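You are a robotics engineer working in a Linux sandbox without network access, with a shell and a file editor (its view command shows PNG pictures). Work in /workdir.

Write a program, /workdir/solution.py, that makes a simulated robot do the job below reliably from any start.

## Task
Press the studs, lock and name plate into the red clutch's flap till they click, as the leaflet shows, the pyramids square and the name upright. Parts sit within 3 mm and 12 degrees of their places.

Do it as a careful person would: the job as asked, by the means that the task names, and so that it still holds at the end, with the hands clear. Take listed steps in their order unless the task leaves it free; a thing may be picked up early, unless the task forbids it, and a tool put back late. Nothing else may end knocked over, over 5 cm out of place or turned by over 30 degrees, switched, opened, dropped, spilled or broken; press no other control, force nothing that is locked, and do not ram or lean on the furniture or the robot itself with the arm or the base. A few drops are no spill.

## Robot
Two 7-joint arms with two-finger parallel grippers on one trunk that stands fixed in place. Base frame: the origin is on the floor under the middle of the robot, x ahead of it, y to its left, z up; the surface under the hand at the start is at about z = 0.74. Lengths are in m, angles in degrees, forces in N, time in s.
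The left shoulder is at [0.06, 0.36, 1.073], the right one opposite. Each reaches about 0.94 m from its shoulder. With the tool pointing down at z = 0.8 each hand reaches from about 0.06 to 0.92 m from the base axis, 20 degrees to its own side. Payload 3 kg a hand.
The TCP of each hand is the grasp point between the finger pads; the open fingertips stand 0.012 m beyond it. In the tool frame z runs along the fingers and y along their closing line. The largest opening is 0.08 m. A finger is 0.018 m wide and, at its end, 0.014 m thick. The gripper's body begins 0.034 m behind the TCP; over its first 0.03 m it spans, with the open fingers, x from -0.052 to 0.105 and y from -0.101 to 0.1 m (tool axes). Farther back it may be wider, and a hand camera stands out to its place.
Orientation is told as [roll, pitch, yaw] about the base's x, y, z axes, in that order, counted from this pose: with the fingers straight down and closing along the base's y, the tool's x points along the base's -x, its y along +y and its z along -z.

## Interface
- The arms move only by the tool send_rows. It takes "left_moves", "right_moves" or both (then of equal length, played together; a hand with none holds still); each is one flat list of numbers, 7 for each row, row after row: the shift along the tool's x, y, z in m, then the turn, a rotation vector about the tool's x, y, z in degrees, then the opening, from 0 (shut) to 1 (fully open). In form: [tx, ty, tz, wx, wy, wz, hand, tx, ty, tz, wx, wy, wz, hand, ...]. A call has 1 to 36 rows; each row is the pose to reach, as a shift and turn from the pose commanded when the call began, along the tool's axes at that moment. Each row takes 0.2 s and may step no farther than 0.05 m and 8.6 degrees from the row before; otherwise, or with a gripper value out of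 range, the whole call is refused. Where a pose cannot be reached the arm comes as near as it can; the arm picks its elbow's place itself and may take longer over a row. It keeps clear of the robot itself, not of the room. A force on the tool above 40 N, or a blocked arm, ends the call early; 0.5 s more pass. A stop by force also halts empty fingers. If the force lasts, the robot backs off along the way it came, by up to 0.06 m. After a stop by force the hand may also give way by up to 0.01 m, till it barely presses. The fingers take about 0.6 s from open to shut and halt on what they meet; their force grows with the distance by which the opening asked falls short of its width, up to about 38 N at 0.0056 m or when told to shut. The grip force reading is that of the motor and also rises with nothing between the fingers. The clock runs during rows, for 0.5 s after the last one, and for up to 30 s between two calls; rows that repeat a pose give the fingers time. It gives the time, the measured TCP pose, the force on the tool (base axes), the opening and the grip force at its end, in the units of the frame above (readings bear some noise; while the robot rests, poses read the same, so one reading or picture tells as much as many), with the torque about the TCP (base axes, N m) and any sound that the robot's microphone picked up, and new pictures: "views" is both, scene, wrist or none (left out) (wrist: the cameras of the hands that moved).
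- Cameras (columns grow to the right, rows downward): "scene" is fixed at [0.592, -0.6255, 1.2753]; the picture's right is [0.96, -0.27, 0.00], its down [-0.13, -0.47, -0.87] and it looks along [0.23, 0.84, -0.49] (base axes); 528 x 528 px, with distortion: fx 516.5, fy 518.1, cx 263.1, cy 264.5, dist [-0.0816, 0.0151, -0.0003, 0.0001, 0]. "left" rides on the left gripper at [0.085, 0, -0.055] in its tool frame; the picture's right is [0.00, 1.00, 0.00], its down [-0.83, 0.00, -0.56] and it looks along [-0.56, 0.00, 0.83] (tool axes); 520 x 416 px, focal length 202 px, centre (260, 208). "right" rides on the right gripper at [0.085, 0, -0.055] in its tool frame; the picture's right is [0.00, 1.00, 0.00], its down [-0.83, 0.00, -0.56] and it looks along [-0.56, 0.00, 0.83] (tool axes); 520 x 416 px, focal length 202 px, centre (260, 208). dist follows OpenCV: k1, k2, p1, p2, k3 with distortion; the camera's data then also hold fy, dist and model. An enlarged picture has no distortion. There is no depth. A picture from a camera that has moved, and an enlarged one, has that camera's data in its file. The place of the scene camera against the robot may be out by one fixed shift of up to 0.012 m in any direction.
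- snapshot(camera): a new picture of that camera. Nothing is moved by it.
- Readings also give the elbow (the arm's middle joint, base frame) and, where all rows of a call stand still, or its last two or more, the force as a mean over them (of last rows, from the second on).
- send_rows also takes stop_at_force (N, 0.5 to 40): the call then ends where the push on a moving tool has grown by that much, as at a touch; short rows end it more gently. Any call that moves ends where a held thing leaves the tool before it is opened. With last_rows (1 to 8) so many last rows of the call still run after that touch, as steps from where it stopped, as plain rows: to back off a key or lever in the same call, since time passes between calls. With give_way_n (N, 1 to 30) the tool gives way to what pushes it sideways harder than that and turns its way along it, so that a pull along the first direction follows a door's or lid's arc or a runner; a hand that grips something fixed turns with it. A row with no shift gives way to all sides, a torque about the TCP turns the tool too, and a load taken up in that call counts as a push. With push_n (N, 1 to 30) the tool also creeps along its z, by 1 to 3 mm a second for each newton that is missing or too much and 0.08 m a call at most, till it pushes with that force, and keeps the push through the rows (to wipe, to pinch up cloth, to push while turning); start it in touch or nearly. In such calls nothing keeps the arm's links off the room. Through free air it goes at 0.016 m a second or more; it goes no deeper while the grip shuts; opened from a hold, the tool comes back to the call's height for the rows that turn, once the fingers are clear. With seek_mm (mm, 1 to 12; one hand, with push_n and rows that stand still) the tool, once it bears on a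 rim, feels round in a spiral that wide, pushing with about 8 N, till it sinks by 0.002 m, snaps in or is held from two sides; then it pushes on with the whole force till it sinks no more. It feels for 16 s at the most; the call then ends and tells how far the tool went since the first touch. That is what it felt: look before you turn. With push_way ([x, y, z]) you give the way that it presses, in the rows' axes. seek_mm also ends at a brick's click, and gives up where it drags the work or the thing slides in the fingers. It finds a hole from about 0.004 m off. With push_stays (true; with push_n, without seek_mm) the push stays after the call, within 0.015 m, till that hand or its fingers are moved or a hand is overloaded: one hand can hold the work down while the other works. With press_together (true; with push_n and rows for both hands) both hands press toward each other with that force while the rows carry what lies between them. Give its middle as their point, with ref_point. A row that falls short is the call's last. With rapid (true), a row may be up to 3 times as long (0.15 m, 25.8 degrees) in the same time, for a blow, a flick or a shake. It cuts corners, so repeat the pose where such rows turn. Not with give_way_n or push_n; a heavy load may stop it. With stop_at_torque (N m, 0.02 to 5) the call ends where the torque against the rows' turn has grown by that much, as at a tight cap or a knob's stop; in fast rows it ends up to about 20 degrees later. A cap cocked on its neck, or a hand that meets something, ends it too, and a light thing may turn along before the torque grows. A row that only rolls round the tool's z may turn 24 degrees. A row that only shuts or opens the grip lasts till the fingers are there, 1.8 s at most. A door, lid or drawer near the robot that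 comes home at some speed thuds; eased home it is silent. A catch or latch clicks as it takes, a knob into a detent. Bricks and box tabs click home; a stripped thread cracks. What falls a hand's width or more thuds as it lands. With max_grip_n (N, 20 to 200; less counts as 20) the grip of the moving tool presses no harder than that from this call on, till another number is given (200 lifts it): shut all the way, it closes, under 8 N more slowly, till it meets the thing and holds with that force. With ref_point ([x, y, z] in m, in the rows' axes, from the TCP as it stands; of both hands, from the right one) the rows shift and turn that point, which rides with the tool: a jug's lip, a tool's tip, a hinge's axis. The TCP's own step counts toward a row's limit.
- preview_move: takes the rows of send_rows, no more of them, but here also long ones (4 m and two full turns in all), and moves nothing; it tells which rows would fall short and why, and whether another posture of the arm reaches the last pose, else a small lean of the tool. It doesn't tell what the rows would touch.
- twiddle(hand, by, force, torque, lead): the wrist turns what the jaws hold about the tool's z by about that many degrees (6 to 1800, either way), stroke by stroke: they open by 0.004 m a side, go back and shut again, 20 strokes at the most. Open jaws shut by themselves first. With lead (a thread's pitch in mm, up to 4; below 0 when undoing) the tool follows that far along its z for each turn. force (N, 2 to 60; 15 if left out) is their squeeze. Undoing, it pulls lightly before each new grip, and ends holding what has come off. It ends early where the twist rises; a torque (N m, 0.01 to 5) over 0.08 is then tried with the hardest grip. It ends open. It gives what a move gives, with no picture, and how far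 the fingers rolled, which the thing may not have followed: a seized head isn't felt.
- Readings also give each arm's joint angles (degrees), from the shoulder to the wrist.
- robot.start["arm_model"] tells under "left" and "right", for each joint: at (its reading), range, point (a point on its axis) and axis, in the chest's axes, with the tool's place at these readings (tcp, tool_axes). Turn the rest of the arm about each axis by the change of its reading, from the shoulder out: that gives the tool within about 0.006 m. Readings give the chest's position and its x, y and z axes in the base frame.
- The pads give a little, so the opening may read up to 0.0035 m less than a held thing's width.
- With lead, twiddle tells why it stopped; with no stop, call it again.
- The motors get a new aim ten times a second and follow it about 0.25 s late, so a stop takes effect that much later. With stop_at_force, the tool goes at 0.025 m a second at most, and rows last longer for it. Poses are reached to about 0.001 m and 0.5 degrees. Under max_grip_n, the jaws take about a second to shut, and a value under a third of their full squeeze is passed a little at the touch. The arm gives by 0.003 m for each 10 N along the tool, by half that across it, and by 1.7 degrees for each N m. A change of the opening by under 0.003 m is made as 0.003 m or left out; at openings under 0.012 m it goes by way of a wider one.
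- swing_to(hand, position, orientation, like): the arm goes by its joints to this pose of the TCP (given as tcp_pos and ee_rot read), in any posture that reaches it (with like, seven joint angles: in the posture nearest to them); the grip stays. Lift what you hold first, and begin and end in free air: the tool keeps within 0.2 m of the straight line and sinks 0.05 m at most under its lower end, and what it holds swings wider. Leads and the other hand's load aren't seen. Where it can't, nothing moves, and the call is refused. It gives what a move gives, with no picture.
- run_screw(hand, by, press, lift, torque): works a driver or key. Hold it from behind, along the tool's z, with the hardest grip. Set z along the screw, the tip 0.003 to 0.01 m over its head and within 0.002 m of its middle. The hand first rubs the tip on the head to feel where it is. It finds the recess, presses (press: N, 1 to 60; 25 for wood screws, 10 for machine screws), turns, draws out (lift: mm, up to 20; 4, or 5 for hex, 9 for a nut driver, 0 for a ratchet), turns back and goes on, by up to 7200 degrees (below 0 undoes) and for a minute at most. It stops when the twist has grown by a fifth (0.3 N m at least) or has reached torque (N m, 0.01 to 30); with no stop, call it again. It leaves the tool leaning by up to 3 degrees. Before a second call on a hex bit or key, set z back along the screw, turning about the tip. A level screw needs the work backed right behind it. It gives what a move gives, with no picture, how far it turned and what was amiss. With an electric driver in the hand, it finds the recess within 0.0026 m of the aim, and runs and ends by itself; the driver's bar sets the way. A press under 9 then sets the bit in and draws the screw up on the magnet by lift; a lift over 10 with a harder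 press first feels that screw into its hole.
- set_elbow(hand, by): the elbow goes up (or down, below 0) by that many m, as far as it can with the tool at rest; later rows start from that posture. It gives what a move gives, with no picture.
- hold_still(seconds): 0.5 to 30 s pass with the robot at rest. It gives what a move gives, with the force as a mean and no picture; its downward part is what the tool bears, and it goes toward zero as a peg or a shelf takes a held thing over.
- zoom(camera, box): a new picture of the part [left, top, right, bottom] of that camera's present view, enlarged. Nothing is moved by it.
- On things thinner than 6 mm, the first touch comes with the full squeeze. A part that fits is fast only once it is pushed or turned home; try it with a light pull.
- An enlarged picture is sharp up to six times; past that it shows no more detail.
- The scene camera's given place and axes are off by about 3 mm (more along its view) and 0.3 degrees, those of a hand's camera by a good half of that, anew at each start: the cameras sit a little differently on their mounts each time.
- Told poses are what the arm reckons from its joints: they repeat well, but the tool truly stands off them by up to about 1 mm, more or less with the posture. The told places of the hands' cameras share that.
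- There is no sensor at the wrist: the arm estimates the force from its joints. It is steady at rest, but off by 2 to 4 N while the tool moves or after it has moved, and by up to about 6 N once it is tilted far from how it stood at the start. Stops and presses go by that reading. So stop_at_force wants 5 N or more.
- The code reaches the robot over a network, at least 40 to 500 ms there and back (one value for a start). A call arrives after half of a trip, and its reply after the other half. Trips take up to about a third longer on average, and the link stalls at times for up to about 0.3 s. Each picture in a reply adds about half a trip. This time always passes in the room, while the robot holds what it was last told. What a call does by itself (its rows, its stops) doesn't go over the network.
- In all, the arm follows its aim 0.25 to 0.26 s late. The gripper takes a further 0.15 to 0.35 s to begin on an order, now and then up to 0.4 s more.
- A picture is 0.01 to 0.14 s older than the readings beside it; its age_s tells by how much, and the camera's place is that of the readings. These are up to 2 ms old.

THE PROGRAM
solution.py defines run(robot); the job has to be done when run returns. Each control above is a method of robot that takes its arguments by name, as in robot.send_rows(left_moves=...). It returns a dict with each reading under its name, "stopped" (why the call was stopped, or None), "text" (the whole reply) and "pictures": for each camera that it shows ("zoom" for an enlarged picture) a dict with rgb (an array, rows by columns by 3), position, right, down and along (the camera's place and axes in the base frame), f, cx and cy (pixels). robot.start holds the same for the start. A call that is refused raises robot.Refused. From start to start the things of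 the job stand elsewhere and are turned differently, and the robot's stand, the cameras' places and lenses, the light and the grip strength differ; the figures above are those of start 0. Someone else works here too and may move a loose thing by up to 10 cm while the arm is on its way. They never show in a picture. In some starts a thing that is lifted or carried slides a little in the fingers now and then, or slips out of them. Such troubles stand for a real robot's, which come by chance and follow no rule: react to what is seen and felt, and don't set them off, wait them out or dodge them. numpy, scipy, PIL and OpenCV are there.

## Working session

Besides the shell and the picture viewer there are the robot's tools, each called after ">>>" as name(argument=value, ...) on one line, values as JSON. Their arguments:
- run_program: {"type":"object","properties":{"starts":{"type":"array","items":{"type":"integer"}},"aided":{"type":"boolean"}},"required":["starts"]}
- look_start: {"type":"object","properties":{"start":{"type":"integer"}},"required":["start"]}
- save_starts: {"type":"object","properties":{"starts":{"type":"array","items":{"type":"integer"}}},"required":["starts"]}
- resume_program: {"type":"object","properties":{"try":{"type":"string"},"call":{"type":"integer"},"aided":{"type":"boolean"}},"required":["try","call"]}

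Start 0 reads:
time: 0.0
left_tcp_pos: [0.5289, 0.3122, 1.0174]
left_ee_rot: [0.0, 0.0, 0.0]
left_contact_force: [0.0, 0.0, 0.0]
left_torque: [0.0, 0.0, 0.0]
left_opening: 0.0799
left_grasp_force: 0.1
left_joint angles: [1.1, -9.2, 4.6, 137.6, 0.9, 51.6, 5.1]
left_elbow: [0.09, 0.3531, 1.3979]
right_tcp_pos: [0.5342, -0.1149, 1.0979]
right_ee_rot: [0.0, 0.0, 0.0]
right_contact_force: [0.0, 0.0, 0.0]
right_torque: [0.0, 0.0, 0.0]
right_opening: 0.0799
right_grasp_force: 0.0
right_joint angles: [22.7, -3.4, 4.5, 118.6, 0.3, 64.9, 27.1]
right_elbow: [0.1161, -0.3299, 1.3932]
chest position: [-0.0001, -0.0, 1.0729]
chest axes: [[1.0, 0.0, 0.0], [0.0, 1.0, 0.0], [0.0, 0.0, 1.0]]
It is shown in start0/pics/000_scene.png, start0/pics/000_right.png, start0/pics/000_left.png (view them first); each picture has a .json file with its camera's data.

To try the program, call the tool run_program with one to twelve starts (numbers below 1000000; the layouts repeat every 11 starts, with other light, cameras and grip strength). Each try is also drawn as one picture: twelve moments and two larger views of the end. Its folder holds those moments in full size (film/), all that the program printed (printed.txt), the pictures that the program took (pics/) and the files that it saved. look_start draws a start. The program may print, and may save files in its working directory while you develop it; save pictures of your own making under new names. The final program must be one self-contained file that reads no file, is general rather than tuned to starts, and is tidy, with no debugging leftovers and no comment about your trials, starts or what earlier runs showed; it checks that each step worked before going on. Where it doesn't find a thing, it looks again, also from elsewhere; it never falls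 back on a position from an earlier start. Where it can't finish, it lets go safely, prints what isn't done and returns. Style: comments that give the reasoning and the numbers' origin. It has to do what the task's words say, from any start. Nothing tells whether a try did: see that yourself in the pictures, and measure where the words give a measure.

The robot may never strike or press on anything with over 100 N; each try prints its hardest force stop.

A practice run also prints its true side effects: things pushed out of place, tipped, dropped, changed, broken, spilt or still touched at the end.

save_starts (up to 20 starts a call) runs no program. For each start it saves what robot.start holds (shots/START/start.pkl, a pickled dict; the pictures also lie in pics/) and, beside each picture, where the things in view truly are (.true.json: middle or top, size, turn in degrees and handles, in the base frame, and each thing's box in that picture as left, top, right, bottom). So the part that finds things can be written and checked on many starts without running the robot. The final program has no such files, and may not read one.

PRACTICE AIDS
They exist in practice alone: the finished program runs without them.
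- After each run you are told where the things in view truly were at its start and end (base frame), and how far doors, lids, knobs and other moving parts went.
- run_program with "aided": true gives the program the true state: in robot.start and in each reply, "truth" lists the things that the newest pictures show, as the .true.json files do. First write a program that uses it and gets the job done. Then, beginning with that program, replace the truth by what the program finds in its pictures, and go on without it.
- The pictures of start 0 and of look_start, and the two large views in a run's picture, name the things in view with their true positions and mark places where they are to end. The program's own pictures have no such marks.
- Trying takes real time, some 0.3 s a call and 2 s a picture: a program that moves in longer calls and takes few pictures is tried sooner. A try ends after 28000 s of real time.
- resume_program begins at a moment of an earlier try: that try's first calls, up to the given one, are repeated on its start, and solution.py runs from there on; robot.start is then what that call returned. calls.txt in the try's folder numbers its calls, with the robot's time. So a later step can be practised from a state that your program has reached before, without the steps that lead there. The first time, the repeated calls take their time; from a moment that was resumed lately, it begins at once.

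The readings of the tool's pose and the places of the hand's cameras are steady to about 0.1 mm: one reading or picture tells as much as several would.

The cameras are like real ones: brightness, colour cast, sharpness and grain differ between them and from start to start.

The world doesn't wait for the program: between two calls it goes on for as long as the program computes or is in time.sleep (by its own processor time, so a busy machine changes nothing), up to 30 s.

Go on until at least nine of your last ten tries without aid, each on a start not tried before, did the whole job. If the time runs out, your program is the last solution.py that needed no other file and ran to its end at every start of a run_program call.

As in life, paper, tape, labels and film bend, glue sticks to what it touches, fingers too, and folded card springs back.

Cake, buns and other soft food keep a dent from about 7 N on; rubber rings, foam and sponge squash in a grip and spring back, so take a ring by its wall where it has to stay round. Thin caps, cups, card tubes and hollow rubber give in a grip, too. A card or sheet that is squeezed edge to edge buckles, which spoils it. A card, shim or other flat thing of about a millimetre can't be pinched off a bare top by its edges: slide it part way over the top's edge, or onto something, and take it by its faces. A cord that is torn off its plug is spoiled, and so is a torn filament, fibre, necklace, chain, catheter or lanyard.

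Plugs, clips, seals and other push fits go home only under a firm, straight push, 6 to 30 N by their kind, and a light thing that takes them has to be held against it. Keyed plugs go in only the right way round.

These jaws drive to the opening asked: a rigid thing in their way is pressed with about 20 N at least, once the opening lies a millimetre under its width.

```bash
cd /workdir; ls -laR . | head -50; cat start0/pics/*.json
```

```text
.:
total 16
drwxr-xr-x  4 agent agent 4096 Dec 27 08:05 .
drwxr-xr-x 22 root  root  4096 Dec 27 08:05 ..
drwxr-xr-x  2 agent agent 4096 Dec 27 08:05 pics
drwxr-xr-x  3 agent agent 4096 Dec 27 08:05 start0

./pics:
total 8
drwxr-xr-x 2 agent agent 4096 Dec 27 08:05 .
drwxr-xr-x 4 agent agent 4096 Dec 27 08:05 ..

./start0:
total 12
drwxr-xr-x 3 agent agent 4096 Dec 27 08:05 .
drwxr-xr-x 4 agent agent 4096 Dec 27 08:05 ..
drwxr-xr-x 2 agent agent 4096 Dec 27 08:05 pics

./start0/pics:
total 988
drwxr-xr-x 2 agent agent   4096 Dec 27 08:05 .
drwxr-xr-x 3 agent agent   4096 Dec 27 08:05 ..
-rw-r--r-- 1 agent agent    191 Jan  1  1970 000_left.json
-rw-r--r-- 1 agent agent 274205 Jan  1  1970 000_left.png
-rw-r--r-- 1 agent agent    196 Jan  1  1970 000_right.json
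-rw-r--r-- 1 agent agent 307167 Jan  1  1970 000_right.png
-rw-r--r-- 1 agent agent    276 Jan  1  1970 000_scene.json
-rw-r--r-- 1 agent agent 408212 Jan  1  1970 000_scene.png
{"position": [0.4433, 0.3118, 1.073], "right": [-0.001, 1.0, 0.0003], "down": [0.8265, 0.0007, 0.563], "along": [0.563, 0.0008, -0.8265], "f": 202.1, "cx": 260.0, "cy": 208.0, "age_s": 0.027}{"position": [0.4495, -0.1142, 1.1524], "right": [-0.0011, 1.0, -0.0003], "down": [0.8272, 0.001, 0.5618], "along": [0.5618, 0.0003, -0.8272], "f": 202.1, "cx": 260.0, "cy": 208.0, "age_s": 0.019}{"position": [0.592, -0.6255, 1.2753], "right": [0.9633, -0.2683, 0.0], "down": [-0.1308, -0.4695, -0.8732], "along": [0.2343, 0.8412, -0.4874], "f": 516.5, "cx": 263.1, "cy": 264.5, "fy": 518.1, "dist": [-0.0816, 0.0151, -0.0003, 0.0001, 0], "model": "radial", "age_s": 0.05}
```

View /workdir/start0/pics/000_scene.png

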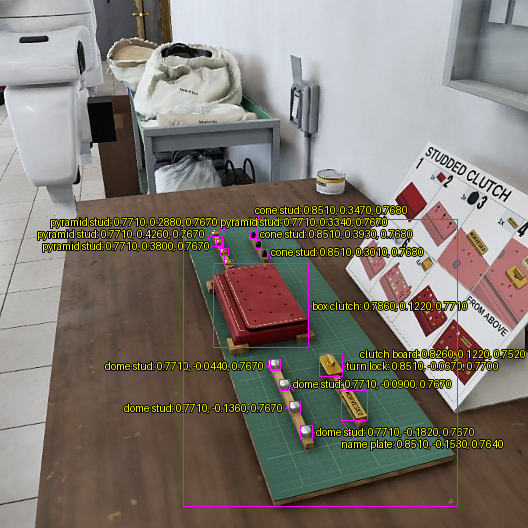

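View /workdir/start0/pics/000_right.png

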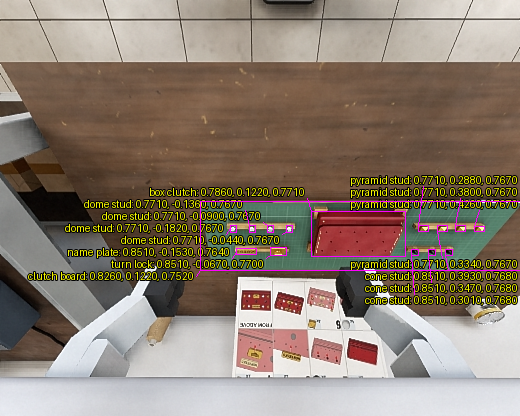

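View /workdir/start0/pics/000_left.png

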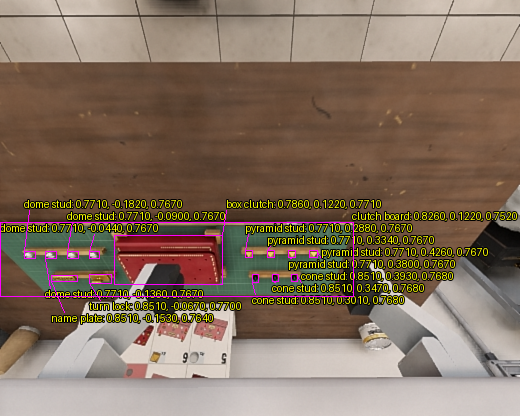

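>>> save_starts(starts=[0,1,2,3,4,5,6,7,8,9,10])

```text
shots/0: start.pkl, pics/000_scene.true.json, pics/000_right.true.json, pics/000_left.true.json
shots/1: start.pkl, pics/000_scene.true.json, pics/000_right.true.json, pics/000_left.true.json
shots/2: start.pkl, pics/000_scene.true.json, pics/000_right.true.json, pics/000_left.true.json
shots/3: start.pkl, pics/000_scene.true.json, pics/000_right.true.json, pics/000_left.true.json
shots/4: start.pkl, pics/000_scene.true.json, pics/000_right.true.json, pics/000_left.true.json
shots/5: start.pkl, pics/000_scene.true.json, pics/000_right.true.json, pics/000_left.true.json
shots/6: start.pkl, pics/000_scene.true.json, pics/000_right.true.json, pics/000_left.true.json
shots/7: start.pkl, pics/000_scene.true.json, pics/000_right.true.json, pics/000_left.true.json
shots/8: start.pkl, pics/000_scene.true.json, pics/000_right.true.json, pics/000_left.true.json
shots/9: start.pkl, pics/000_scene.true.json, pics/000_right.true.json, pics/000_left.true.json
shots/10: start.pkl, pics/000_scene.true.json, pics/000_right.true.json, pics/000_left.true.json
```

```bash
cd /workdir; cat > solution.py <<'EOF'
import numpy as np
from PIL import Image
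def run(robot):
    s = robot.start
    for k,v in s.items():
        if k not in ('pictures',): print(k, v)
    for cam,box in [('scene',[340,140,528,420]),('scene',[370,140,500,270]),('scene',[340,230,470,360]),('scene',[400,280,528,408]),('scene',[420,180,528,310]),('scene',[200,250,320,370]),('scene',[260,340,380,460]),('scene',[190,200,290,300]),('right',[230,275,390,380])]:
        r = robot.zoom(camera=cam, box=box)
        print(r['text'])
        p = r['pictures']['zoom']
        print({k:(v if k!='rgb' else v.shape) for k,v in p.items()})
EOF
nproc; free -g; python3 -c "import cv2, scipy, numpy; print(cv2.__version__, scipy.__version__, numpy.__version__)"; pip list 2>/dev/null | head -50
```

```text
2
               total        used        free      shared  buff/cache   available
Mem:               3           0           3           0           0           3
Swap:              0           0           0
4.12.0 1.16.1 2.3.5
```

>>> run_program(starts=[0], aided=true)

```text
start 0: the program ran to its end; ended at 7 s after 9 calls; force stops 0; side effects: none; picture: runs/002_start0/film.png
truly, at the start (base frame, m): pyramid stud middle [0.771, 0.426, 0.767], turned -90.0 degrees; pyramid stud middle [0.771, 0.38, 0.767], turned -90.0 degrees; pyramid stud middle [0.771, 0.334, 0.767], turned -90.0 degrees; pyramid stud middle [0.771, 0.288, 0.767], turned -90.0 degrees; dome stud middle [0.771, -0.044, 0.767], turned -90.0 degrees; dome stud middle [0.771, -0.09, 0.767], turned -90.0 degrees; dome stud middle [0.771, -0.136, 0.767], turned -90.0 degrees; dome stud middle [0.771, -0.182, 0.767], turned -90.0 degrees; cone stud middle [0.851, 0.393, 0.768], turned -90.0 degrees; cone stud middle [0.851, 0.347, 0.768], turned -90.0 degrees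; cone stud middle [0.851, 0.301, 0.768], turned -90.0 degrees; turn lock middle [0.851, -0.067, 0.77], turned -90.0 degrees; name plate middle [0.851, -0.153, 0.764], turned -90.0 degrees; box clutch middle [0.786, 0.122, 0.771], turned -90.0 degrees; clutch board middle [0.826, 0.122, 0.752], turned -90.0 degrees
truly, at the end (base frame, m): pyramid stud middle [0.771, 0.426, 0.767], turned -90.0 degrees; pyramid stud middle [0.771, 0.38, 0.767], turned -90.0 degrees; pyramid stud middle [0.771, 0.334, 0.767], turned -90.0 degrees; pyramid stud middle [0.771, 0.288, 0.767], turned -90.0 degrees; dome stud middle [0.771, -0.044, 0.767], turned -90.0 degrees; dome stud middle [0.771, -0.09, 0.767], turned -90.0 degrees; dome stud middle [0.771, -0.136, 0.767], turned -90.0 degrees; dome stud middle [0.771, -0.182, 0.767], turned -90.0 degrees; cone stud middle [0.851, 0.393, 0.768], turned -90.0 degrees; cone stud middle [0.851, 0.347, 0.768], turned -90.0 degrees; cone stud middle [0.851, 0.301, 0.768], turned -90.0 degrees; turn lock middle [0.851, -0.067, 0.77], turned -90.0 degrees; name plate middle [0.851, -0.153, 0.764], turned -90.0 degrees; box clutch middle [0.786, 0.122, 0.771], turned -90.0 degrees; clutch board middle [0.826, 0.122, 0.752], turned -90.0 degrees
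234.2, 'age_s': 0.028, 'rgb': (528, 528, 3)}
3.92 times; it has an f, cx and cy of its own
{'position': array([ 0.592 , -0.6255,  1.2753]), 'right': array([ 0.9633, -0.2683,  0.    ]), 'down': array([-0.1308, -0.4695, -0.8732]), 'along': array([ 0.2343,  0.8412, -0.4874]), 'f': 2023.0, 'cx': -420.2, 'cy': 501.2, 'age_s': 0.037, 'rgb': (528, 528, 3)}
3.97 times; it has an f, cx and cy of its own
{'position': array([ 0.592 , -0.6255,  1.2753]), 'right': array([ 0.9633, -0.2683,  0.    ]), 'down': array([-0.1308, -0.4695, -0.8732]), 'along': array([ 0.2343,  0.8412, -0.4874]), 'f': 2048.7, 'cx': -306.0, 'cy': 141.1, 'age_s': 0.04, 'rgb': (528, 528, 3)}
3.92 times; it has an f, cx and cy of its own
{'position': array([ 0.592 , -0.6255,  1.2753]), 'right': array([ 0.9633, -0.2683,  0.    ]), 'down': array([-0.1308, -0.4695, -0.8732]), 'along': array([ 0.2343,  0.8412, -0.4874]), 'f': 2025.6, 'cx': -540.1, 'cy': -55.2, 'age_s': 0.027, 'rgb': (528, 528, 3)}
3.98 times; it has an f, cx and cy of its own
{'position': array([ 0.592 , -0.6255,  1.2753]), 'right': array([ 0.9633, -0.2683,  0.    ]), 'down': array([-0.1308, -0.4695, -0.8732]), 'along': array([ 0.2343,  0.8412, -0.4874]), 'f': 2056.6, 'cx': -578.7, 'cy': 343.0, 'age_s': 0.033, 'rgb': (528, 528, 3)}
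4.38 times; it has an f, cx and cy of its own
{'position': array([ 0.592 , -0.6255,  1.2753]), 'right': array([ 0.9633, -0.2683,  0.    ]), 'down': array([-0.1308, -0.4695, -0.8732]), 'along': array([ 0.2343,  0.8412, -0.4874]), 'f': 2261.9, 'cx': 277.4, 'cy': 64.3, 'age_s': 0.023, 'rgb': (528, 528, 3)}
4.30 times; it has an f, cx and cy of its own
{'position': array([ 0.592 , -0.6255,  1.2753]), 'right': array([ 0.9633, -0.2683,  0.    ]), 'down': array([-0.1308, -0.4695, -0.8732]), 'along': array([ 0.2343,  0.8412, -0.4874]), 'f': 2222.8, 'cx': 15.0, 'cy': -324.6, 'age_s': 0.026, 'rgb': (528, 528, 3)}
5.27 times; it has an f, cx and cy of its own
{'position': array([ 0.592 , -0.6255,  1.2753]), 'right': array([ 0.9633, -0.2683,  0.    ]), 'down': array([-0.1308, -0.4695, -0.8732]), 'along': array([ 0.2343,  0.8412, -0.4874]), 'f': 2720.7, 'cx': 386.0, 'cy': 340.2, 'age_s': 0.019, 'rgb': (528, 528, 3)}
3.25 times; it has an f, cx and cy of its own
{'position': array([ 0.4495, -0.1142,  1.1524]), 'right': array([-1.e-03,  1.e+00, -3.e-04]), 'down': array([0.8273, 0.001 , 0.5618]), 'along': array([ 5.618e-01,  3.000e-04, -8.273e-01]), 'f': 657.0, 'cx': 97.5, 'cy': -180.4, 'age_s': 0.025, 'rgb': (416, 520, 3)}
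```

```bash
cd /workdir; ls -R runs | head -60; head -c 7000 runs/002_start0/printed.txt; cat shots/0/pics/000_scene.true.json
```

```text
runs:
002_start0

runs/002_start0:
calls.txt
film
film.png
pics
printed.txt
solution.py

runs/002_start0/film:
00_0s.png
01_0s.png
02_0s.png
03_5s.png
04_5s.png
05_5s.png
06_5s.png
07_5s.png
08_5s.png
09_7s.png
10_7s.png
11_7s.png

runs/002_start0/pics:
000_left.json
000_left.png
000_right.json
000_right.png
000_scene.json
000_scene.png
001_zoom.json
001_zoom.png
002_zoom.json
002_zoom.png
003_zoom.json
003_zoom.png
004_zoom.json
004_zoom.png
005_zoom.json
005_zoom.png
006_zoom.json
006_zoom.png
007_zoom.json
007_zoom.png
008_zoom.json
008_zoom.png
010_zoom.json
010_zoom.png
stopped None
text time: 0.0
left_tcp_pos: [0.5289, 0.3122, 1.0174]
left_ee_rot: [0.0, 0.0, 0.0]
left_contact_force: [0.0, 0.0, 0.0]
left_torque: [0.0, 0.0, 0.0]
left_opening: 0.0799
left_grasp_force: 0.1
left_joint angles: [1.1, -9.2, 4.6, 137.6, 0.9, 51.6, 5.1]
left_elbow: [0.09, 0.3531, 1.3979]
right_tcp_pos: [0.5342, -0.1149, 1.0979]
right_ee_rot: [0.0, 0.0, 0.0]
right_contact_force: [0.0, 0.0, 0.0]
right_torque: [0.0, 0.0, 0.0]
right_opening: 0.0799
right_grasp_force: 0.0
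right_joint angles: [22.7, -3.4, 4.5, 118.6, 0.3, 64.9, 27.1]
right_elbow: [0.1161, -0.3299, 1.3932]
chest position: [-0.0001, -0.0, 1.0729]
chest axes: [[1.0, 0.0, 0.0], [0.0, 1.0, 0.0], [0.0, 0.0, 1.0]]
time 0.0
left_tcp_pos [0.5289, 0.3122, 1.0174]
left_ee_rot [0.0, 0.0, 0.0]
left_contact_force [0.0, 0.0, 0.0]
left_torque [0.0, 0.0, 0.0]
left_opening 0.0799
left_grasp_force 0.1
left_joint angles [1.1, -9.2, 4.6, 137.6, 0.9, 51.6, 5.1]
left_elbow [0.09, 0.3531, 1.3979]
right_tcp_pos [0.5342, -0.1149, 1.0979]
right_ee_rot [0.0, 0.0, 0.0]
right_contact_force [0.0, 0.0, 0.0]
right_torque [0.0, 0.0, 0.0]
right_opening 0.0799
right_grasp_force 0.0
right_joint angles [22.7, -3.4, 4.5, 118.6, 0.3, 64.9, 27.1]
right_elbow [0.1161, -0.3299, 1.3932]
chest position [-0.0001, -0.0, 1.0729]
chest axes [[1.0, 0.0, 0.0], [0.0, 1.0, 0.0], [0.0, 0.0, 1.0]]
truth [{'name': 'pyramid stud', 'centre': [0.771, 0.426, 0.767], 'size': [0.014, 0.014, 0.017], 'yaw': -90.0, 'tilt': 0, 'foot_top_z': [0.758, 0.775]}, {'name': 'pyramid stud', 'centre': [0.771, 0.38, 0.767], 'size': [0.014, 0.014, 0.017], 'yaw': -90.0, 'tilt': 0, 'foot_top_z': [0.758, 0.775]}, {'name': 'pyramid stud', 'centre': [0.771, 0.334, 0.767], 'size': [0.014, 0.014, 0.017], 'yaw': -90.0, 'tilt': 0, 'foot_top_z': [0.758, 0.775]}, {'name': 'pyramid stud', 'centre': [0.771, 0.288, 0.767], 'size': [0.014, 0.014, 0.017], 'yaw': -90.0, 'tilt': 0, 'foot_top_z': [0.758, 0.775]}, {'name': 'dome stud', 'centre': [0.771, -0.044, 0.767], 'size': [0.015, 0.015, 0.017], 'yaw': -90.0, 'tilt': 0, 'foot_top_z': [0.758, 0.775]}, {'name': 'dome stud', 'centre': [0.771, -0.09, 0.767], 'size': [0.015, 0.015, 0.017], 'yaw': -90.0, 'tilt': 0, 'foot_top_z': [0.758, 0.775]}, {'name': 'dome stud', 'centre': [0.771, -0.136, 0.767], 'size': [0.015, 0.015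, 0.017], 'yaw': -90.0, 'tilt': 0, 'foot_top_z': [0.758, 0.775]}, {'name': 'dome stud', 'centre': [0.771, -0.182, 0.767], 'size': [0.015, 0.015, 0.017], 'yaw': -90.0, 'tilt': 0, 'foot_top_z': [0.758, 0.775]}, {'name': 'cone stud', 'centre': [0.851, 0.393, 0.768], 'size': [0.014, 0.014, 0.019], 'yaw': -90.0, 'tilt': 0, 'foot_top_z': [0.758, 0.777]}, {'name': 'cone stud', 'centre': [0.851, 0.347, 0.768], 'size': [0.014, 0.014, 0.019], 'yaw': -90.0, 'tilt': 0, 'foot_top_z': [0.758, 0.777]}, {'name': 'cone stud', 'centre': [0.851, 0.301, 0.768], 'size': [0.014, 0.014, 0.019], 'yaw': -90.0, 'tilt': 0, 'foot_top_z': [0.758, 0.777]}, {'name': 'turn lock', 'centre': [0.851, -0.067, 0.77], 'size': [0.042, 0.024, 0.023], 'yaw': -90.0, 'tilt': 0, 'foot_top_z': [0.758, 0.781]}, {'name': 'name plate', 'centre': [0.851, -0.153, 0.764], 'size': [0.052, 0.016, 0.011], 'yaw': -90.0, 'tilt': 0, 'foot_top_z': [0.758, 0.769]}, {'name': 'box clutch', 'centre': [0.786, 0.122, 0.771], 'size': [0.2, 0.12, 0.039], 'yaw': -90.0, 'tilt': 0, 'foot_top_z': [0.752, 0.79]}, {'name': 'clutch board', 'centre': [0.826, 0.122, 0.752], 'size': [0.76, 0.24, 0.024], 'yaw': -90.0, 'tilt': 0, 'foot_top_z': [0.74, 0.764]}]
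arm_model {'left': {'at': [1.15, -9.23, 4.59, 137.59, 0.91, 51.6, 5.08], 'range': [[-164.0, 164.0], [-99.0, 99.0], [-164.0, 164.0], [6.0, 174.0], [-164.0, 164.0], [-33.0, 179.0], [-209.0, 119.0]], 'point': [[0.06, 0.36, 0.0], [0.06, 0.36, 0.0], [0.0093, 0.361, 0.3119], [0.0904, 0.3528, 0.3251], [0.4411, 0.3201, 0.1513], [0.4411, 0.3201, 0.1513], [0.5287, 0.3123, 0.0443]], 'axis': [[0.0, 0.0, -1.0], [0.02, 0.9998, 0.0], [0.1603, -0.0032, -0.9871], [0.099, 0.995, 0.0128], [-0.7807, 0.0697, 0.621], [0.0892, 0.996, 0.0004], [-0.0003, -0.0004, 1.0]], 'slides': [False, False, False, False, False, False, False], 'tcp': [0.5288, 0.3124, -0.0557], 'tool_axes': [[-1.0, 0.0007, -0.0003], [0.0007, 1.0, 0.0004], [0.0003, 0.0004, -1.0]]}, 'right': {'at': [22.75, -3.43, 4.49, 118.56, 0.29, 64.9, 27.15], 'range': [[-164.0, 164.0], [-99.0, 99.0], [-164.0, 164.0], [6.0, 174.0], [-164.0, 164.0], [-33.0, 179.0], [-209.0, 119.0]], 'point': [[0.06, -0.36, 0.0], [0.06, -0.36, 0.0], [0.0426, -0.3673, 0.3154], [0.1158, -0.3296, 0.3203], [0.4562, -0.1549, 0.2318], [0.4562, -0.1549, 0.2318], [0.5345, -0.1148, 0.1248]], 'axis': [[0.0, 0.0, 1.0], [-0.3867, 0.9222, 0.0], [-0.0551, -0.0231, 0.9982], [-0.4576, 0.8892, -0.0047], [0.8058, 0.4124, -0.425], [-0.4556, 0.8902, 0.0], [-0.0008, -0.0004, -1.0]], 'slides': [False, False, False, False, False, False, False], 'tcp': [0.5344, -0.1149, 0.0248], 'tool_axes': [[-1.0, 0.0007, 0.0008], [0.0007, 1.0, -0.0004], [-0.0008, -0.0004, -1.0]]}}
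1.84 times; it has an f, cx and cy of its own
{'position': array([ 0.592 , -0.6255,  1.2753]), 'right': array([ 0.9633, -0.2683,  0.    ]), 'down': array([-0.1308, -0.4695, -0.8732]), 'along': array([ 0.2343,  0.8412, -0.4874]), 'f': 950.3, 'cx': 16.6, 'cy': 234.2, 'age_s': 0.028, 'rgb': (528, 528, 3)}
3.92 times; it has an f, cx and cy of its own
{'position': array([ 0.592 , -0.6255,  1.2753]), 'right': array([ 0.9633, -0.2683,  0.    ]), 'down': array([-0.1308, -0.4695, -0.8732]), 'along': array([ 0.2343,  0.8412, -0.4874]), 'f': 2023.0, 'cx': -420.2, 'cy': 501.2, 'age_s': 0.037, 'rgb': (528, 528, 3)}
3.97 times; it has an f, cx and cy of its own
{'position': array([ 0.592 , -0.6255,  1.2753]), 'right': array([ 0.9633, -0.2683,  0.    ]), 'down': array([-0.1308, -0.4695, -0.8732]), 'along': array([ 0.2343,  0.8412, -0.4874]), 'f': 2048.7, 'cx': -306.0, 'cy': 141.1, 'age_s': 0.04, 'rgb': (528, 528, 3)}
3.92 times; it has an f, cx and cy of its own
{'position': array([ 0.592 , -0.6255,  1.2753]), 'right': array([ 0.9633, -0.2683,  0.    ]), 'down': array([-0.1308, -0.4695, -0.8732]), 'along': array([ 0.2343,  0.8412, -0.4874]), 'f': 2025.6, 'cx': -540.1, 'cy': -55.2, 'age_s': 0.027, 'rgb': (528, 528, 3)}
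3.98 times; it has an f, cx and cy of its own
{'position': array([ 0.592 , -0.6255,  1.2753]), 'right': array([ 0.9633, -0.2683,  0.    ]), 'down': array([-0.1308, -0.4695, -0.8732]), 'along': array([ 0.2343,  0.8412, -0.4874]), 'f': 2056.6, 'cx': -578.7, 'cy': 343.0, 'age_s': 0.033, 'rgb': (528, 528, 3)}
4.38 times; it has an f, cx and cy of its own
{'position': array([ 0.592 , -0.6255,  1.2753]), 'right': array([ 0.9633, -0.2683,  0.    ]), 'down': array([-0.1308, -0.4695, -0.8732]), 'along': array([ 0.2343,  0.8412, -0.4874]), 'f': 2261.9, 'cx': 277.4, 'cy': 64.3, 'age_s': 0.023, 'rgb': (528, 528, 3)}
4.30 times; it has an f, cx and cy of its own
{'position': array([ 0.592 , -0.6255,  1.2753]), 'right': array([ 0.9633, -0.2683,  0.    ]), 'down': array([-0.1308, -0.4695, -0.8732]), 'along': array([ {"time_s": 0.0, "things": [{"name": "pyramid stud", "centre": [0.771, 0.426, 0.767], "size": [0.014, 0.014, 0.017], "yaw": -90.0, "tilt": 0, "foot_top_z": [0.758, 0.775], "box": [211, 231, 219, 236]}, {"name": "pyramid stud", "centre": [0.771, 0.38, 0.767], "size": [0.014, 0.014, 0.017], "yaw": -90.0, "tilt": 0, "foot_top_z": [0.758, 0.775], "box": [216, 239, 223, 246]}, {"name": "pyramid stud", "centre": [0.771, 0.334, 0.767], "size": [0.014, 0.014, 0.017], "yaw": -90.0, "tilt": 0, "foot_top_z": [0.758, 0.775], "box": [220, 248, 228, 255]}, {"name": "pyramid stud", "centre": [0.771, 0.288, 0.767], "size": [0.014, 0.014, 0.017], "yaw": -90.0, "tilt": 0, "foot_top_z": [0.758, 0.775], "box": [224, 259, 233, 265]}, {"name": "dome stud", "centre": [0.771, -0.044, 0.767], "size": [0.015, 0.015, 0.017], "yaw": -90.0, "tilt": 0, "foot_top_z": [0.758, 0.775], "box": [270, 359, 280, 370]}, {"name": "dome stud", "centre": [0.771, -0.09, 0.767], "size": [0.015, 0.015, 0.017], "yaw": -90.0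, "tilt": 0, "foot_top_z": [0.758, 0.775], "box": [279, 379, 289, 390]}, {"name": "dome stud", "centre": [0.771, -0.136, 0.767], "size": [0.015, 0.015, 0.017], "yaw": -90.0, "tilt": 0, "foot_top_z": [0.758, 0.775], "box": [289, 401, 300, 413]}, {"name": "dome stud", "centre": [0.771, -0.182, 0.767], "size": [0.015, 0.015, 0.017], "yaw": -90.0, "tilt": 0, "foot_top_z": [0.758, 0.775], "box": [300, 425, 312, 439]}, {"name": "cone stud", "centre": [0.851, 0.393, 0.768], "size": [0.014, 0.014, 0.019], "yaw": -90.0, "tilt": 0, "foot_top_z": [0.758, 0.777], "box": [250, 231, 256, 238]}, {"name": "cone stud", "centre": [0.851, 0.347, 0.768], "size": [0.014, 0.014, 0.019], "yaw": -90.0, "tilt": 0, "foot_top_z": [0.758, 0.777], "box": [255, 240, 261, 248]}, {"name": "cone stud", "centre": [0.851, 0.301, 0.768], "size": [0.014, 0.014, 0.019], "yaw": -90.0, "tilt": 0, "foot_top_z": [0.758, 0.777], "box": [261, 249, 267, 257]}, {"name": "turn lock", "centre": [0.851, -0.067, 0.77], "size": [0.042, 0.024, 0.023], "yaw": -90.0, "tilt": 0, "foot_top_z": [0.758, 0.781], "box": [319, 353, 342, 376]}, {"name": "name plate", "centre": [0.851, -0.153, 0.764], "size": [0.052, 0.016, 0.011], "yaw": -90.0, "tilt": 0, "foot_top_z": [0.758, 0.769], "box": [341, 390, 367, 420]}, {"name": "box clutch", "centre": [0.786, 0.122, 0.771], "size": [0.2, 0.12, 0.039], "yaw": -90.0, "tilt": 0, "foot_top_z": [0.752, 0.79], "box": [213, 263, 308, 347]}, {"name": "clutch board", "centre": [0.826, 0.122, 0.752], "size": [0.76, 0.24, 0.024], "yaw": -90.0, "tilt": 0, "foot_top_z": [0.74, 0.764], "box": [183, 219, 457, 506]}]}
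```

View /workdir/runs/002_start0/pics/001_zoom.png

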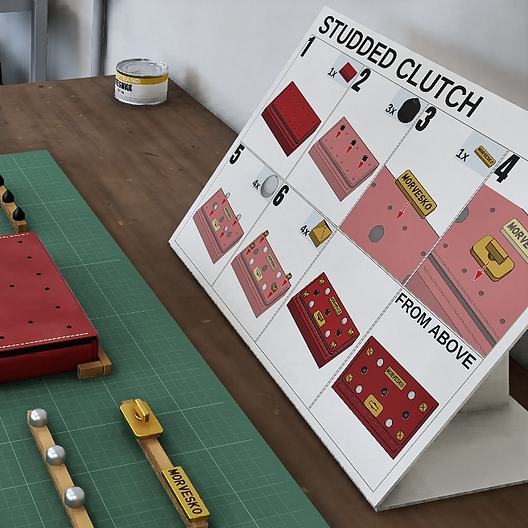

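```bash
cd /workdir; mkdir -p v; cat > mont.py <<'EOF'
import sys
from PIL import Image
out=sys.argv[1]; cols=int(sys.argv[2]); fs=sys.argv[3:]
ims=[Image.open(f).convert('RGB') for f in fs]
w=max(i.width for i in ims); h=max(i.height for i in ims)
rows=(len(ims)+cols-1)//cols
M=Image.new('RGB',(w*cols,h*rows))
for k,i in enumerate(ims): M.paste(i,((k%cols)*w,(k//cols)*h))
M.save(out)
EOF
P=runs/002_start0/pics; python3 mont.py v/a.png 2 $P/002_zoom.png $P/005_zoom.png $P/003_zoom.png $P/004_zoom.png;  python3 mont.py v/b.png 2 $P/006_zoom.png $P/007_zoom.png $P/008_zoom.png $P/010_zoom.png
```

```text
(no output)
```

View /workdir/v/a.png

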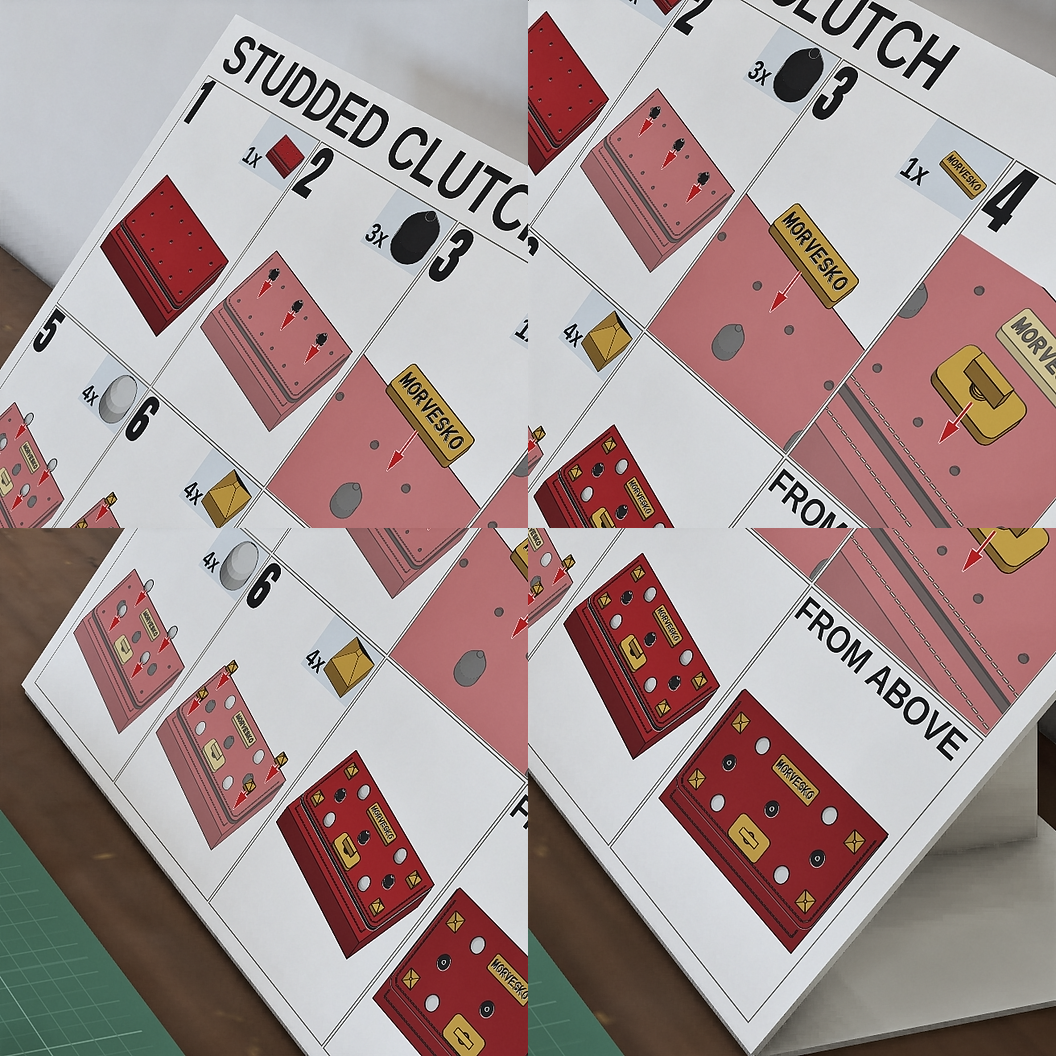

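View /workdir/v/b.png

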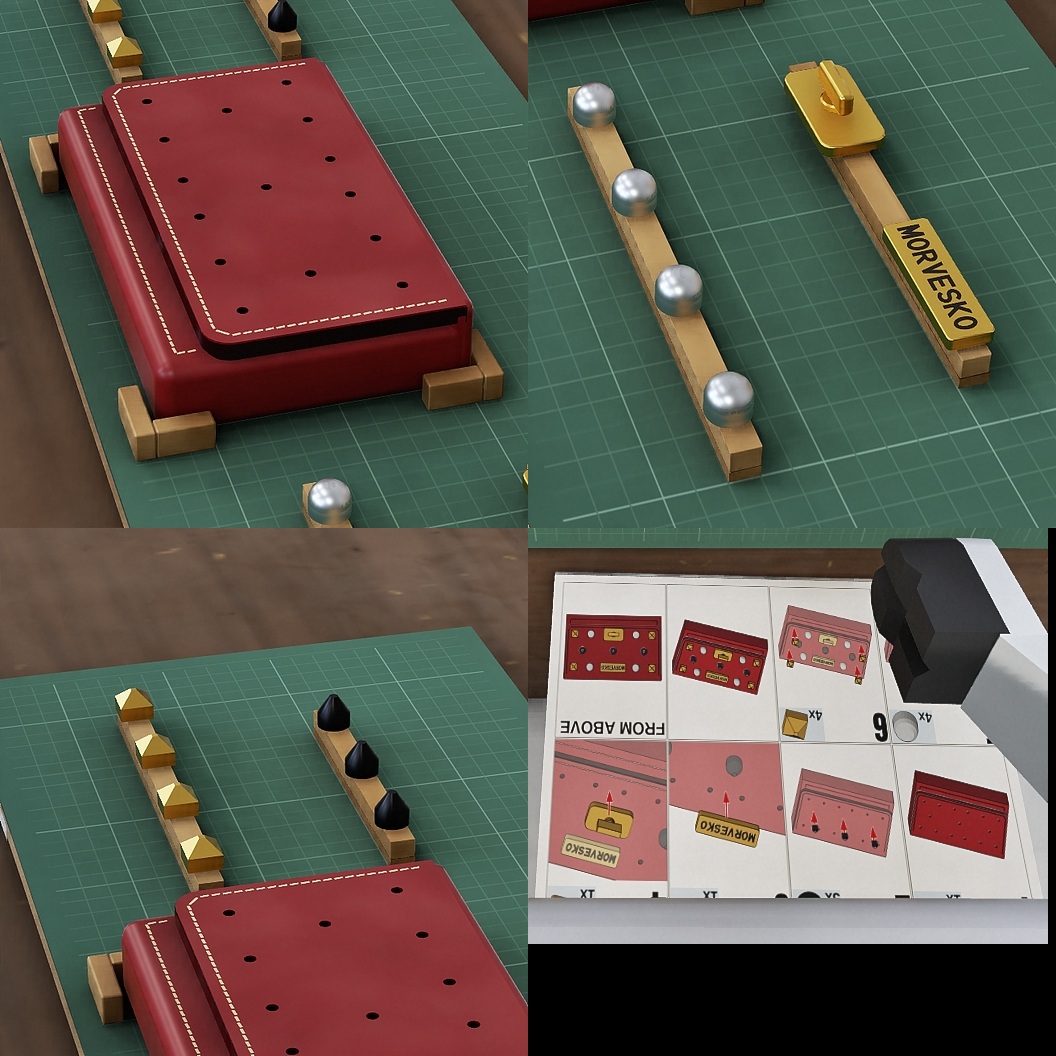

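```bash
cd /workdir; python3 mont.py v/a.png 3 shots/{1,2,3,4,5,6}/pics/000_scene.png; python3 mont.py v/b.png 3 shots/{7,8,9,10,0}/pics/000_scene.png; python3 - <<'EOF'
import json,pickle
for s in range(11):
    st=pickle.load(open(f'shots/{s}/start.pkl','rb'))
    print('---',s, st['left_tcp_pos'],st['left_ee_rot'],st['right_tcp_pos'],st['right_ee_rot'],[ (k,st[k]) for k in st if 'chest' in k], st['pictures']['scene']['position'])
    seen={}
    for c in ['scene','left','right']:
        for t in json.load(open(f'shots/{s}/pics/000_{c}.true.json'))['things']:
            seen[(t['name'],tuple(t['centre']))]=t
    print('; '.join(f"{t['name']} {t['centre']} {t['yaw']}" + (str(t['size']) if 'stud' not in t['name'] else '') for t in seen.values()))
print(st.keys())
EOF
```

```text
--- 0 [0.5289, 0.3122, 1.0174] [0.0, 0.0, 0.0] [0.5342, -0.1149, 1.0979] [0.0, 0.0, 0.0] [('chest position', [-0.0001, -0.0, 1.0729]), ('chest axes', [[1.0, 0.0, 0.0], [0.0, 1.0, 0.0], [0.0, 0.0, 1.0]])] [ 0.592  -0.6255  1.2753]
pyramid stud [0.771, 0.426, 0.767] -90.0; pyramid stud [0.771, 0.38, 0.767] -90.0; pyramid stud [0.771, 0.334, 0.767] -90.0; pyramid stud [0.771, 0.288, 0.767] -90.0; dome stud [0.771, -0.044, 0.767] -90.0; dome stud [0.771, -0.09, 0.767] -90.0; dome stud [0.771, -0.136, 0.767] -90.0; dome stud [0.771, -0.182, 0.767] -90.0; cone stud [0.851, 0.393, 0.768] -90.0; cone stud [0.851, 0.347, 0.768] -90.0; cone stud [0.851, 0.301, 0.768] -90.0; turn lock [0.851, -0.067, 0.77] -90.0[0.042, 0.024, 0.023]; name plate [0.851, -0.153, 0.764] -90.0[0.052, 0.016, 0.011]; box clutch [0.786, 0.122, 0.771] -90.0[0.2, 0.12, 0.039]; clutch board [0.826, 0.122, 0.752] -90.0[0.76, 0.24, 0.024]
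--- 1 [0.3092, 0.6979, 1.0439] [0.0, 0.1, 0.0] [0.6311, -0.1557, 1.0563] [0.0, 0.0, -0.1] [('chest position', [0.0, -0.0, 1.0731]), ('chest axes', [[1.0, 0.0, 0.0], [0.0, 1.0, 0.0], [0.0, 0.0, 1.0]])] [0.3211 1.192  1.1242]
pyramid stud [0.771, 0.426, 0.767] -90.0; pyramid stud [0.771, 0.38, 0.767] -90.0; pyramid stud [0.771, 0.334, 0.767] -90.0; pyramid stud [0.771, 0.288, 0.767] -90.0; dome stud [0.771, -0.044, 0.767] -90.0; dome stud [0.771, -0.09, 0.767] -90.0; dome stud [0.771, -0.136, 0.767] -90.0; dome stud [0.771, -0.182, 0.767] -90.0; cone stud [0.851, 0.393, 0.768] -90.0; cone stud [0.851, 0.347, 0.768] -90.0; cone stud [0.851, 0.301, 0.768] -90.0; turn lock [0.851, -0.067, 0.77] -90.0[0.042, 0.024, 0.023]; name plate [0.851, -0.153, 0.764] -90.0[0.052, 0.016, 0.011]; box clutch [0.786, 0.122, 0.771] -90.0[0.2, 0.12, 0.039]
--- 2 [0.3486, 0.665, 1.0084] [0.0, 0.0, 0.0] [0.5483, -0.1772, 1.0984] [0.0, 0.0, 0.0] [('chest position', [0.0, -0.0002, 1.0729]), ('chest axes', [[1.0, 0.0, 0.0], [0.0, 1.0, 0.0], [0.0, 0.0, 1.0]])] [ 0.5148 -0.6846  1.4486]
pyramid stud [0.771, 0.326, 0.767] -90.0; pyramid stud [0.771, 0.28, 0.767] -90.0; pyramid stud [0.771, 0.234, 0.767] -90.0; pyramid stud [0.771, 0.188, 0.767] -90.0; dome stud [0.771, -0.144, 0.767] -90.0; dome stud [0.771, -0.19, 0.767] -90.0; dome stud [0.771, -0.236, 0.767] -90.0; dome stud [0.771, -0.282, 0.767] -90.0; cone stud [0.851, 0.293, 0.768] -90.0; cone stud [0.851, 0.247, 0.768] -90.0; cone stud [0.851, 0.201, 0.768] -90.0; turn lock [0.851, -0.167, 0.77] -90.0[0.042, 0.024, 0.023]; name plate [0.851, -0.253, 0.764] -90.0[0.052, 0.016, 0.011]
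--- 3 [0.4819, 0.2245, 1.1084] [0.0, 0.0, 0.1] [0.5206, -0.2288, 1.0294] [0.0, 0.0, 0.0] [('chest position', [0.0001, 0.0, 1.0731]), ('chest axes', [[1.0, 0.0, 0.0], [0.0, 1.0, 0.0], [0.0, 0.0, 1.0]])] [0.288  0.6592 1.086 ]
pyramid stud [0.771, 0.276, 0.767] -90.0; pyramid stud [0.771, 0.23, 0.767] -90.0; pyramid stud [0.771, 0.184, 0.767] -90.0; pyramid stud [0.771, 0.138, 0.767] -90.0; dome stud [0.771, -0.194, 0.767] -90.0; dome stud [0.771, -0.24, 0.767] -90.0; dome stud [0.771, -0.286, 0.767] -90.0; dome stud [0.771, -0.332, 0.767] -90.0; cone stud [0.851, 0.243, 0.768] -90.0; cone stud [0.851, 0.197, 0.768] -90.0; cone stud [0.851, 0.151, 0.768] -90.0; turn lock [0.851, -0.217, 0.77] -90.0[0.042, 0.024, 0.023]; name plate [0.851, -0.303, 0.764] -90.0[0.052, 0.016, 0.011]; box clutch [0.786, -0.028, 0.771] -90.0[0.2, 0.12, 0.039]
--- 4 [0.6453, 0.2216, 1.0731] [0.0, 0.0, 0.0] [0.5089, -0.2429, 1.0857] [0.0, 0.1, 0.0] [('chest position', [0.0, -0.0001, 1.073]), ('chest axes', [[1.0, 0.0, 0.0], [0.0, 1.0, 0.0], [0.0, 0.0, 1.0]])] [0.3137 0.613  1.1856]
pyramid stud [0.771, 0.276, 0.767] -90.0; pyramid stud [0.771, 0.23, 0.767] -90.0; pyramid stud [0.771, 0.184, 0.767] -90.0; pyramid stud [0.771, 0.138, 0.767] -90.0; dome stud [0.771, -0.194, 0.767] -90.0; dome stud [0.771, -0.24, 0.767] -90.0; dome stud [0.771, -0.286, 0.767] -90.0; dome stud [0.771, -0.332, 0.767] -90.0; cone stud [0.851, 0.243, 0.768] -90.0; cone stud [0.851, 0.197, 0.768] -90.0; cone stud [0.851, 0.151, 0.768] -90.0; turn lock [0.851, -0.217, 0.77] -90.0[0.042, 0.024, 0.023]; name plate [0.851, -0.303, 0.764] -90.0[0.052, 0.016, 0.011]; box clutch [0.786, -0.028, 0.771] -90.0[0.2, 0.12, 0.039]; clutch board [0.826, -0.028, 0.752] -90.0[0.76, 0.24, 0.024]
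--- 5 [0.5304, 0.2394, 1.0965] [0.0, 0.0, 0.0] [0.6288, -0.2484, 1.0612] [0.0, 0.0, 0.0] [('chest position', [0.0, 0.0, 1.073]), ('chest axes', [[1.0, 0.0, 0.0], [0.0, 1.0, 0.0], [0.0, 0.0, 1.0]])] [0.5036 0.6041 1.4807]
pyramid stud [0.771, 0.326, 0.767] -90.0; pyramid stud [0.771, 0.28, 0.767] -90.0; pyramid stud [0.771, 0.234, 0.767] -90.0; pyramid stud [0.771, 0.188, 0.767] -90.0; dome stud [0.771, -0.144, 0.767] -90.0; dome stud [0.771, -0.19, 0.767] -90.0; dome stud [0.771, -0.236, 0.767] -90.0; dome stud [0.771, -0.282, 0.767] -90.0; cone stud [0.851, 0.293, 0.768] -90.0; cone stud [0.851, 0.247, 0.768] -90.0; cone stud [0.851, 0.201, 0.768] -90.0; turn lock [0.851, -0.167, 0.77] -90.0[0.042, 0.024, 0.023]; name plate [0.851, -0.253, 0.764] -90.0[0.052, 0.016, 0.011]; box clutch [0.786, 0.022, 0.771] -90.0[0.2, 0.12, 0.039]
--- 6 [0.5112, 0.3057, 1.109] [0.0, 0.0, 0.0] [0.515, -0.1566, 1.0098] [0.0, 0.0, 0.0] [('chest position', [-0.0001, -0.0, 1.073]), ('chest axes', [[1.0, 0.0, 0.0], [0.0, 1.0, 0.0], [0.0, 0.0, 1.0]])] [0.2956 0.7776 1.156 ]
pyramid stud [0.771, 0.426, 0.767] -90.0; pyramid stud [0.771, 0.38, 0.767] -90.0; pyramid stud [0.771, 0.334, 0.767] -90.0; pyramid stud [0.771, 0.288, 0.767] -90.0; dome stud [0.771, -0.044, 0.767] -90.0; dome stud [0.771, -0.09, 0.767] -90.0; dome stud [0.771, -0.136, 0.767] -90.0; dome stud [0.771, -0.182, 0.767] -90.0; cone stud [0.851, 0.393, 0.768] -90.0; cone stud [0.851, 0.347, 0.768] -90.0; cone stud [0.851, 0.301, 0.768] -90.0; turn lock [0.851, -0.067, 0.77] -90.0[0.042, 0.024, 0.023]; name plate [0.851, -0.153, 0.764] -90.0[0.052, 0.016, 0.011]
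--- 7 [0.4861, 0.2355, 1.112] [0.0, 0.0, 0.0] [0.5355, -0.1947, 1.0195] [0.0, 0.0, 0.0] [('chest position', [0.0001, -0.0, 1.0729]), ('chest axes', [[1.0, 0.0, 0.0], [0.0, 1.0, 0.0], [0.0, 0.0, 1.0]])] [0.3728 1.1552 1.1301]
pyramid stud [0.771, 0.326, 0.767] -90.0; pyramid stud [0.771, 0.28, 0.767] -90.0; pyramid stud [0.771, 0.234, 0.767] -90.0; pyramid stud [0.771, 0.188, 0.767] -90.0; dome stud [0.771, -0.144, 0.767] -90.0; dome stud [0.771, -0.19, 0.767] -90.0; dome stud [0.771, -0.236, 0.767] -90.0; dome stud [0.771, -0.282, 0.767] -90.0; cone stud [0.851, 0.293, 0.768] -90.0; cone stud [0.851, 0.247, 0.768] -90.0; cone stud [0.851, 0.201, 0.768] -90.0; turn lock [0.851, -0.167, 0.77] -90.0[0.042, 0.024, 0.023]; name plate [0.851, -0.253, 0.764] -90.0[0.052, 0.016, 0.011]; box clutch [0.786, 0.022, 0.771] -90.0[0.2, 0.12, 0.039]
--- 8 [0.4763, 0.2233, 1.1017] [0.0, -0.1, -0.1] [0.603, -0.1872, 1.0855] [-0.1, 0.0, 0.1] [('chest position', [-0.0001, 0.0001, 1.073]), ('chest axes', [[1.0, 0.0, 0.0], [0.0, 1.0, 0.0], [0.0, 0.0, 1.0]])] [0.4694 0.6769 1.3311]
pyramid stud [0.771, 0.326, 0.767] -90.0; pyramid stud [0.771, 0.28, 0.767] -90.0; pyramid stud [0.771, 0.234, 0.767] -90.0; pyramid stud [0.771, 0.188, 0.767] -90.0; dome stud [0.771, -0.144, 0.767] -90.0; dome stud [0.771, -0.19, 0.767] -90.0; dome stud [0.771, -0.236, 0.767] -90.0; dome stud [0.771, -0.282, 0.767] -90.0; cone stud [0.851, 0.293, 0.768] -90.0; cone stud [0.851, 0.247, 0.768] -90.0; cone stud [0.851, 0.201, 0.768] -90.0; turn lock [0.851, -0.167, 0.77] -90.0[0.042, 0.024, 0.023]; name plate [0.851, -0.253, 0.764] -90.0[0.052, 0.016, 0.011]; box clutch [0.786, 0.022, 0.771] -90.0[0.2, 0.12, 0.039]
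--- 9 [0.5037, 0.2697, 1.0502] [0.0, 0.0, 0.1] [0.5101, -0.2183, 1.0165] [0.0, 0.0, 0.0] [('chest position', [-0.0, 0.0001, 1.073]), ('chest axes', [[1.0, 0.0, 0.0], [0.0, 1.0, 0.0], [0.0, 0.0, 1.0]])] [0.4498 0.4585 1.5658]
pyramid stud [0.771, 0.326, 0.767] -90.0; pyramid stud [0.771, 0.28, 0.767] -90.0; pyramid stud [0.771, 0.234, 0.767] -90.0; pyramid stud [0.771, 0.188, 0.767] -90.0; dome stud [0.771, -0.144, 0.767] -90.0; dome stud [0.771, -0.19, 0.767] -90.0; dome stud [0.771, -0.236, 0.767] -90.0; dome stud [0.771, -0.282, 0.767] -90.0; cone stud [0.851, 0.293, 0.768] -90.0; cone stud [0.851, 0.247, 0.768] -90.0; cone stud [0.851, 0.201, 0.768] -90.0; turn lock [0.851, -0.167, 0.77] -90.0[0.042, 0.024, 0.023]; name plate [0.851, -0.253, 0.764] -90.0[0.052, 0.016, 0.011]; box clutch [0.786, 0.022, 0.771] -90.0[0.2, 0.12, 0.039]
--- 10 [0.519, 0.23, 1.0892] [0.1, 0.0, 0.1] [0.5195, -0.1371, 1.1015] [0.0, 0.0, 0.0] [('chest position', [0.0, 0.0001, 1.073]), ('chest axes', [[1.0, 0.0, 0.0], [0.0, 1.0, 0.0], [0.0, 0.0, 1.0]])] [0.282  0.6735 1.0909]
pyramid stud [0.771, 0.326, 0.767] -90.0; pyramid stud [0.771, 0.28, 0.767] -90.0; pyramid stud [0.771, 0.234, 0.767] -90.0; pyramid stud [0.771, 0.188, 0.767] -90.0; dome stud [0.771, -0.144, 0.767] -90.0; dome stud [0.771, -0.19, 0.767] -90.0; dome stud [0.771, -0.236, 0.767] -90.0; dome stud [0.771, -0.282, 0.767] -90.0; cone stud [0.851, 0.293, 0.768] -90.0; cone stud [0.851, 0.247, 0.768] -90.0; cone stud [0.851, 0.201, 0.768] -90.0; turn lock [0.851, -0.167, 0.77] -90.0[0.042, 0.024, 0.023]; name plate [0.851, -0.253, 0.764] -90.0[0.052, 0.016, 0.011]
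dict_keys(['stopped', 'text', 'time', 'left_tcp_pos', 'left_ee_rot', 'left_contact_force', 'left_torque', 'left_opening', 'left_grasp_force', 'left_joint angles', 'left_elbow', 'right_tcp_pos', 'right_ee_rot', 'right_contact_force', 'right_torque', 'right_opening', 'right_grasp_force', 'right_joint angles', 'right_elbow', 'chest position', 'chest axes', 'pictures', 'arm_model'])
```

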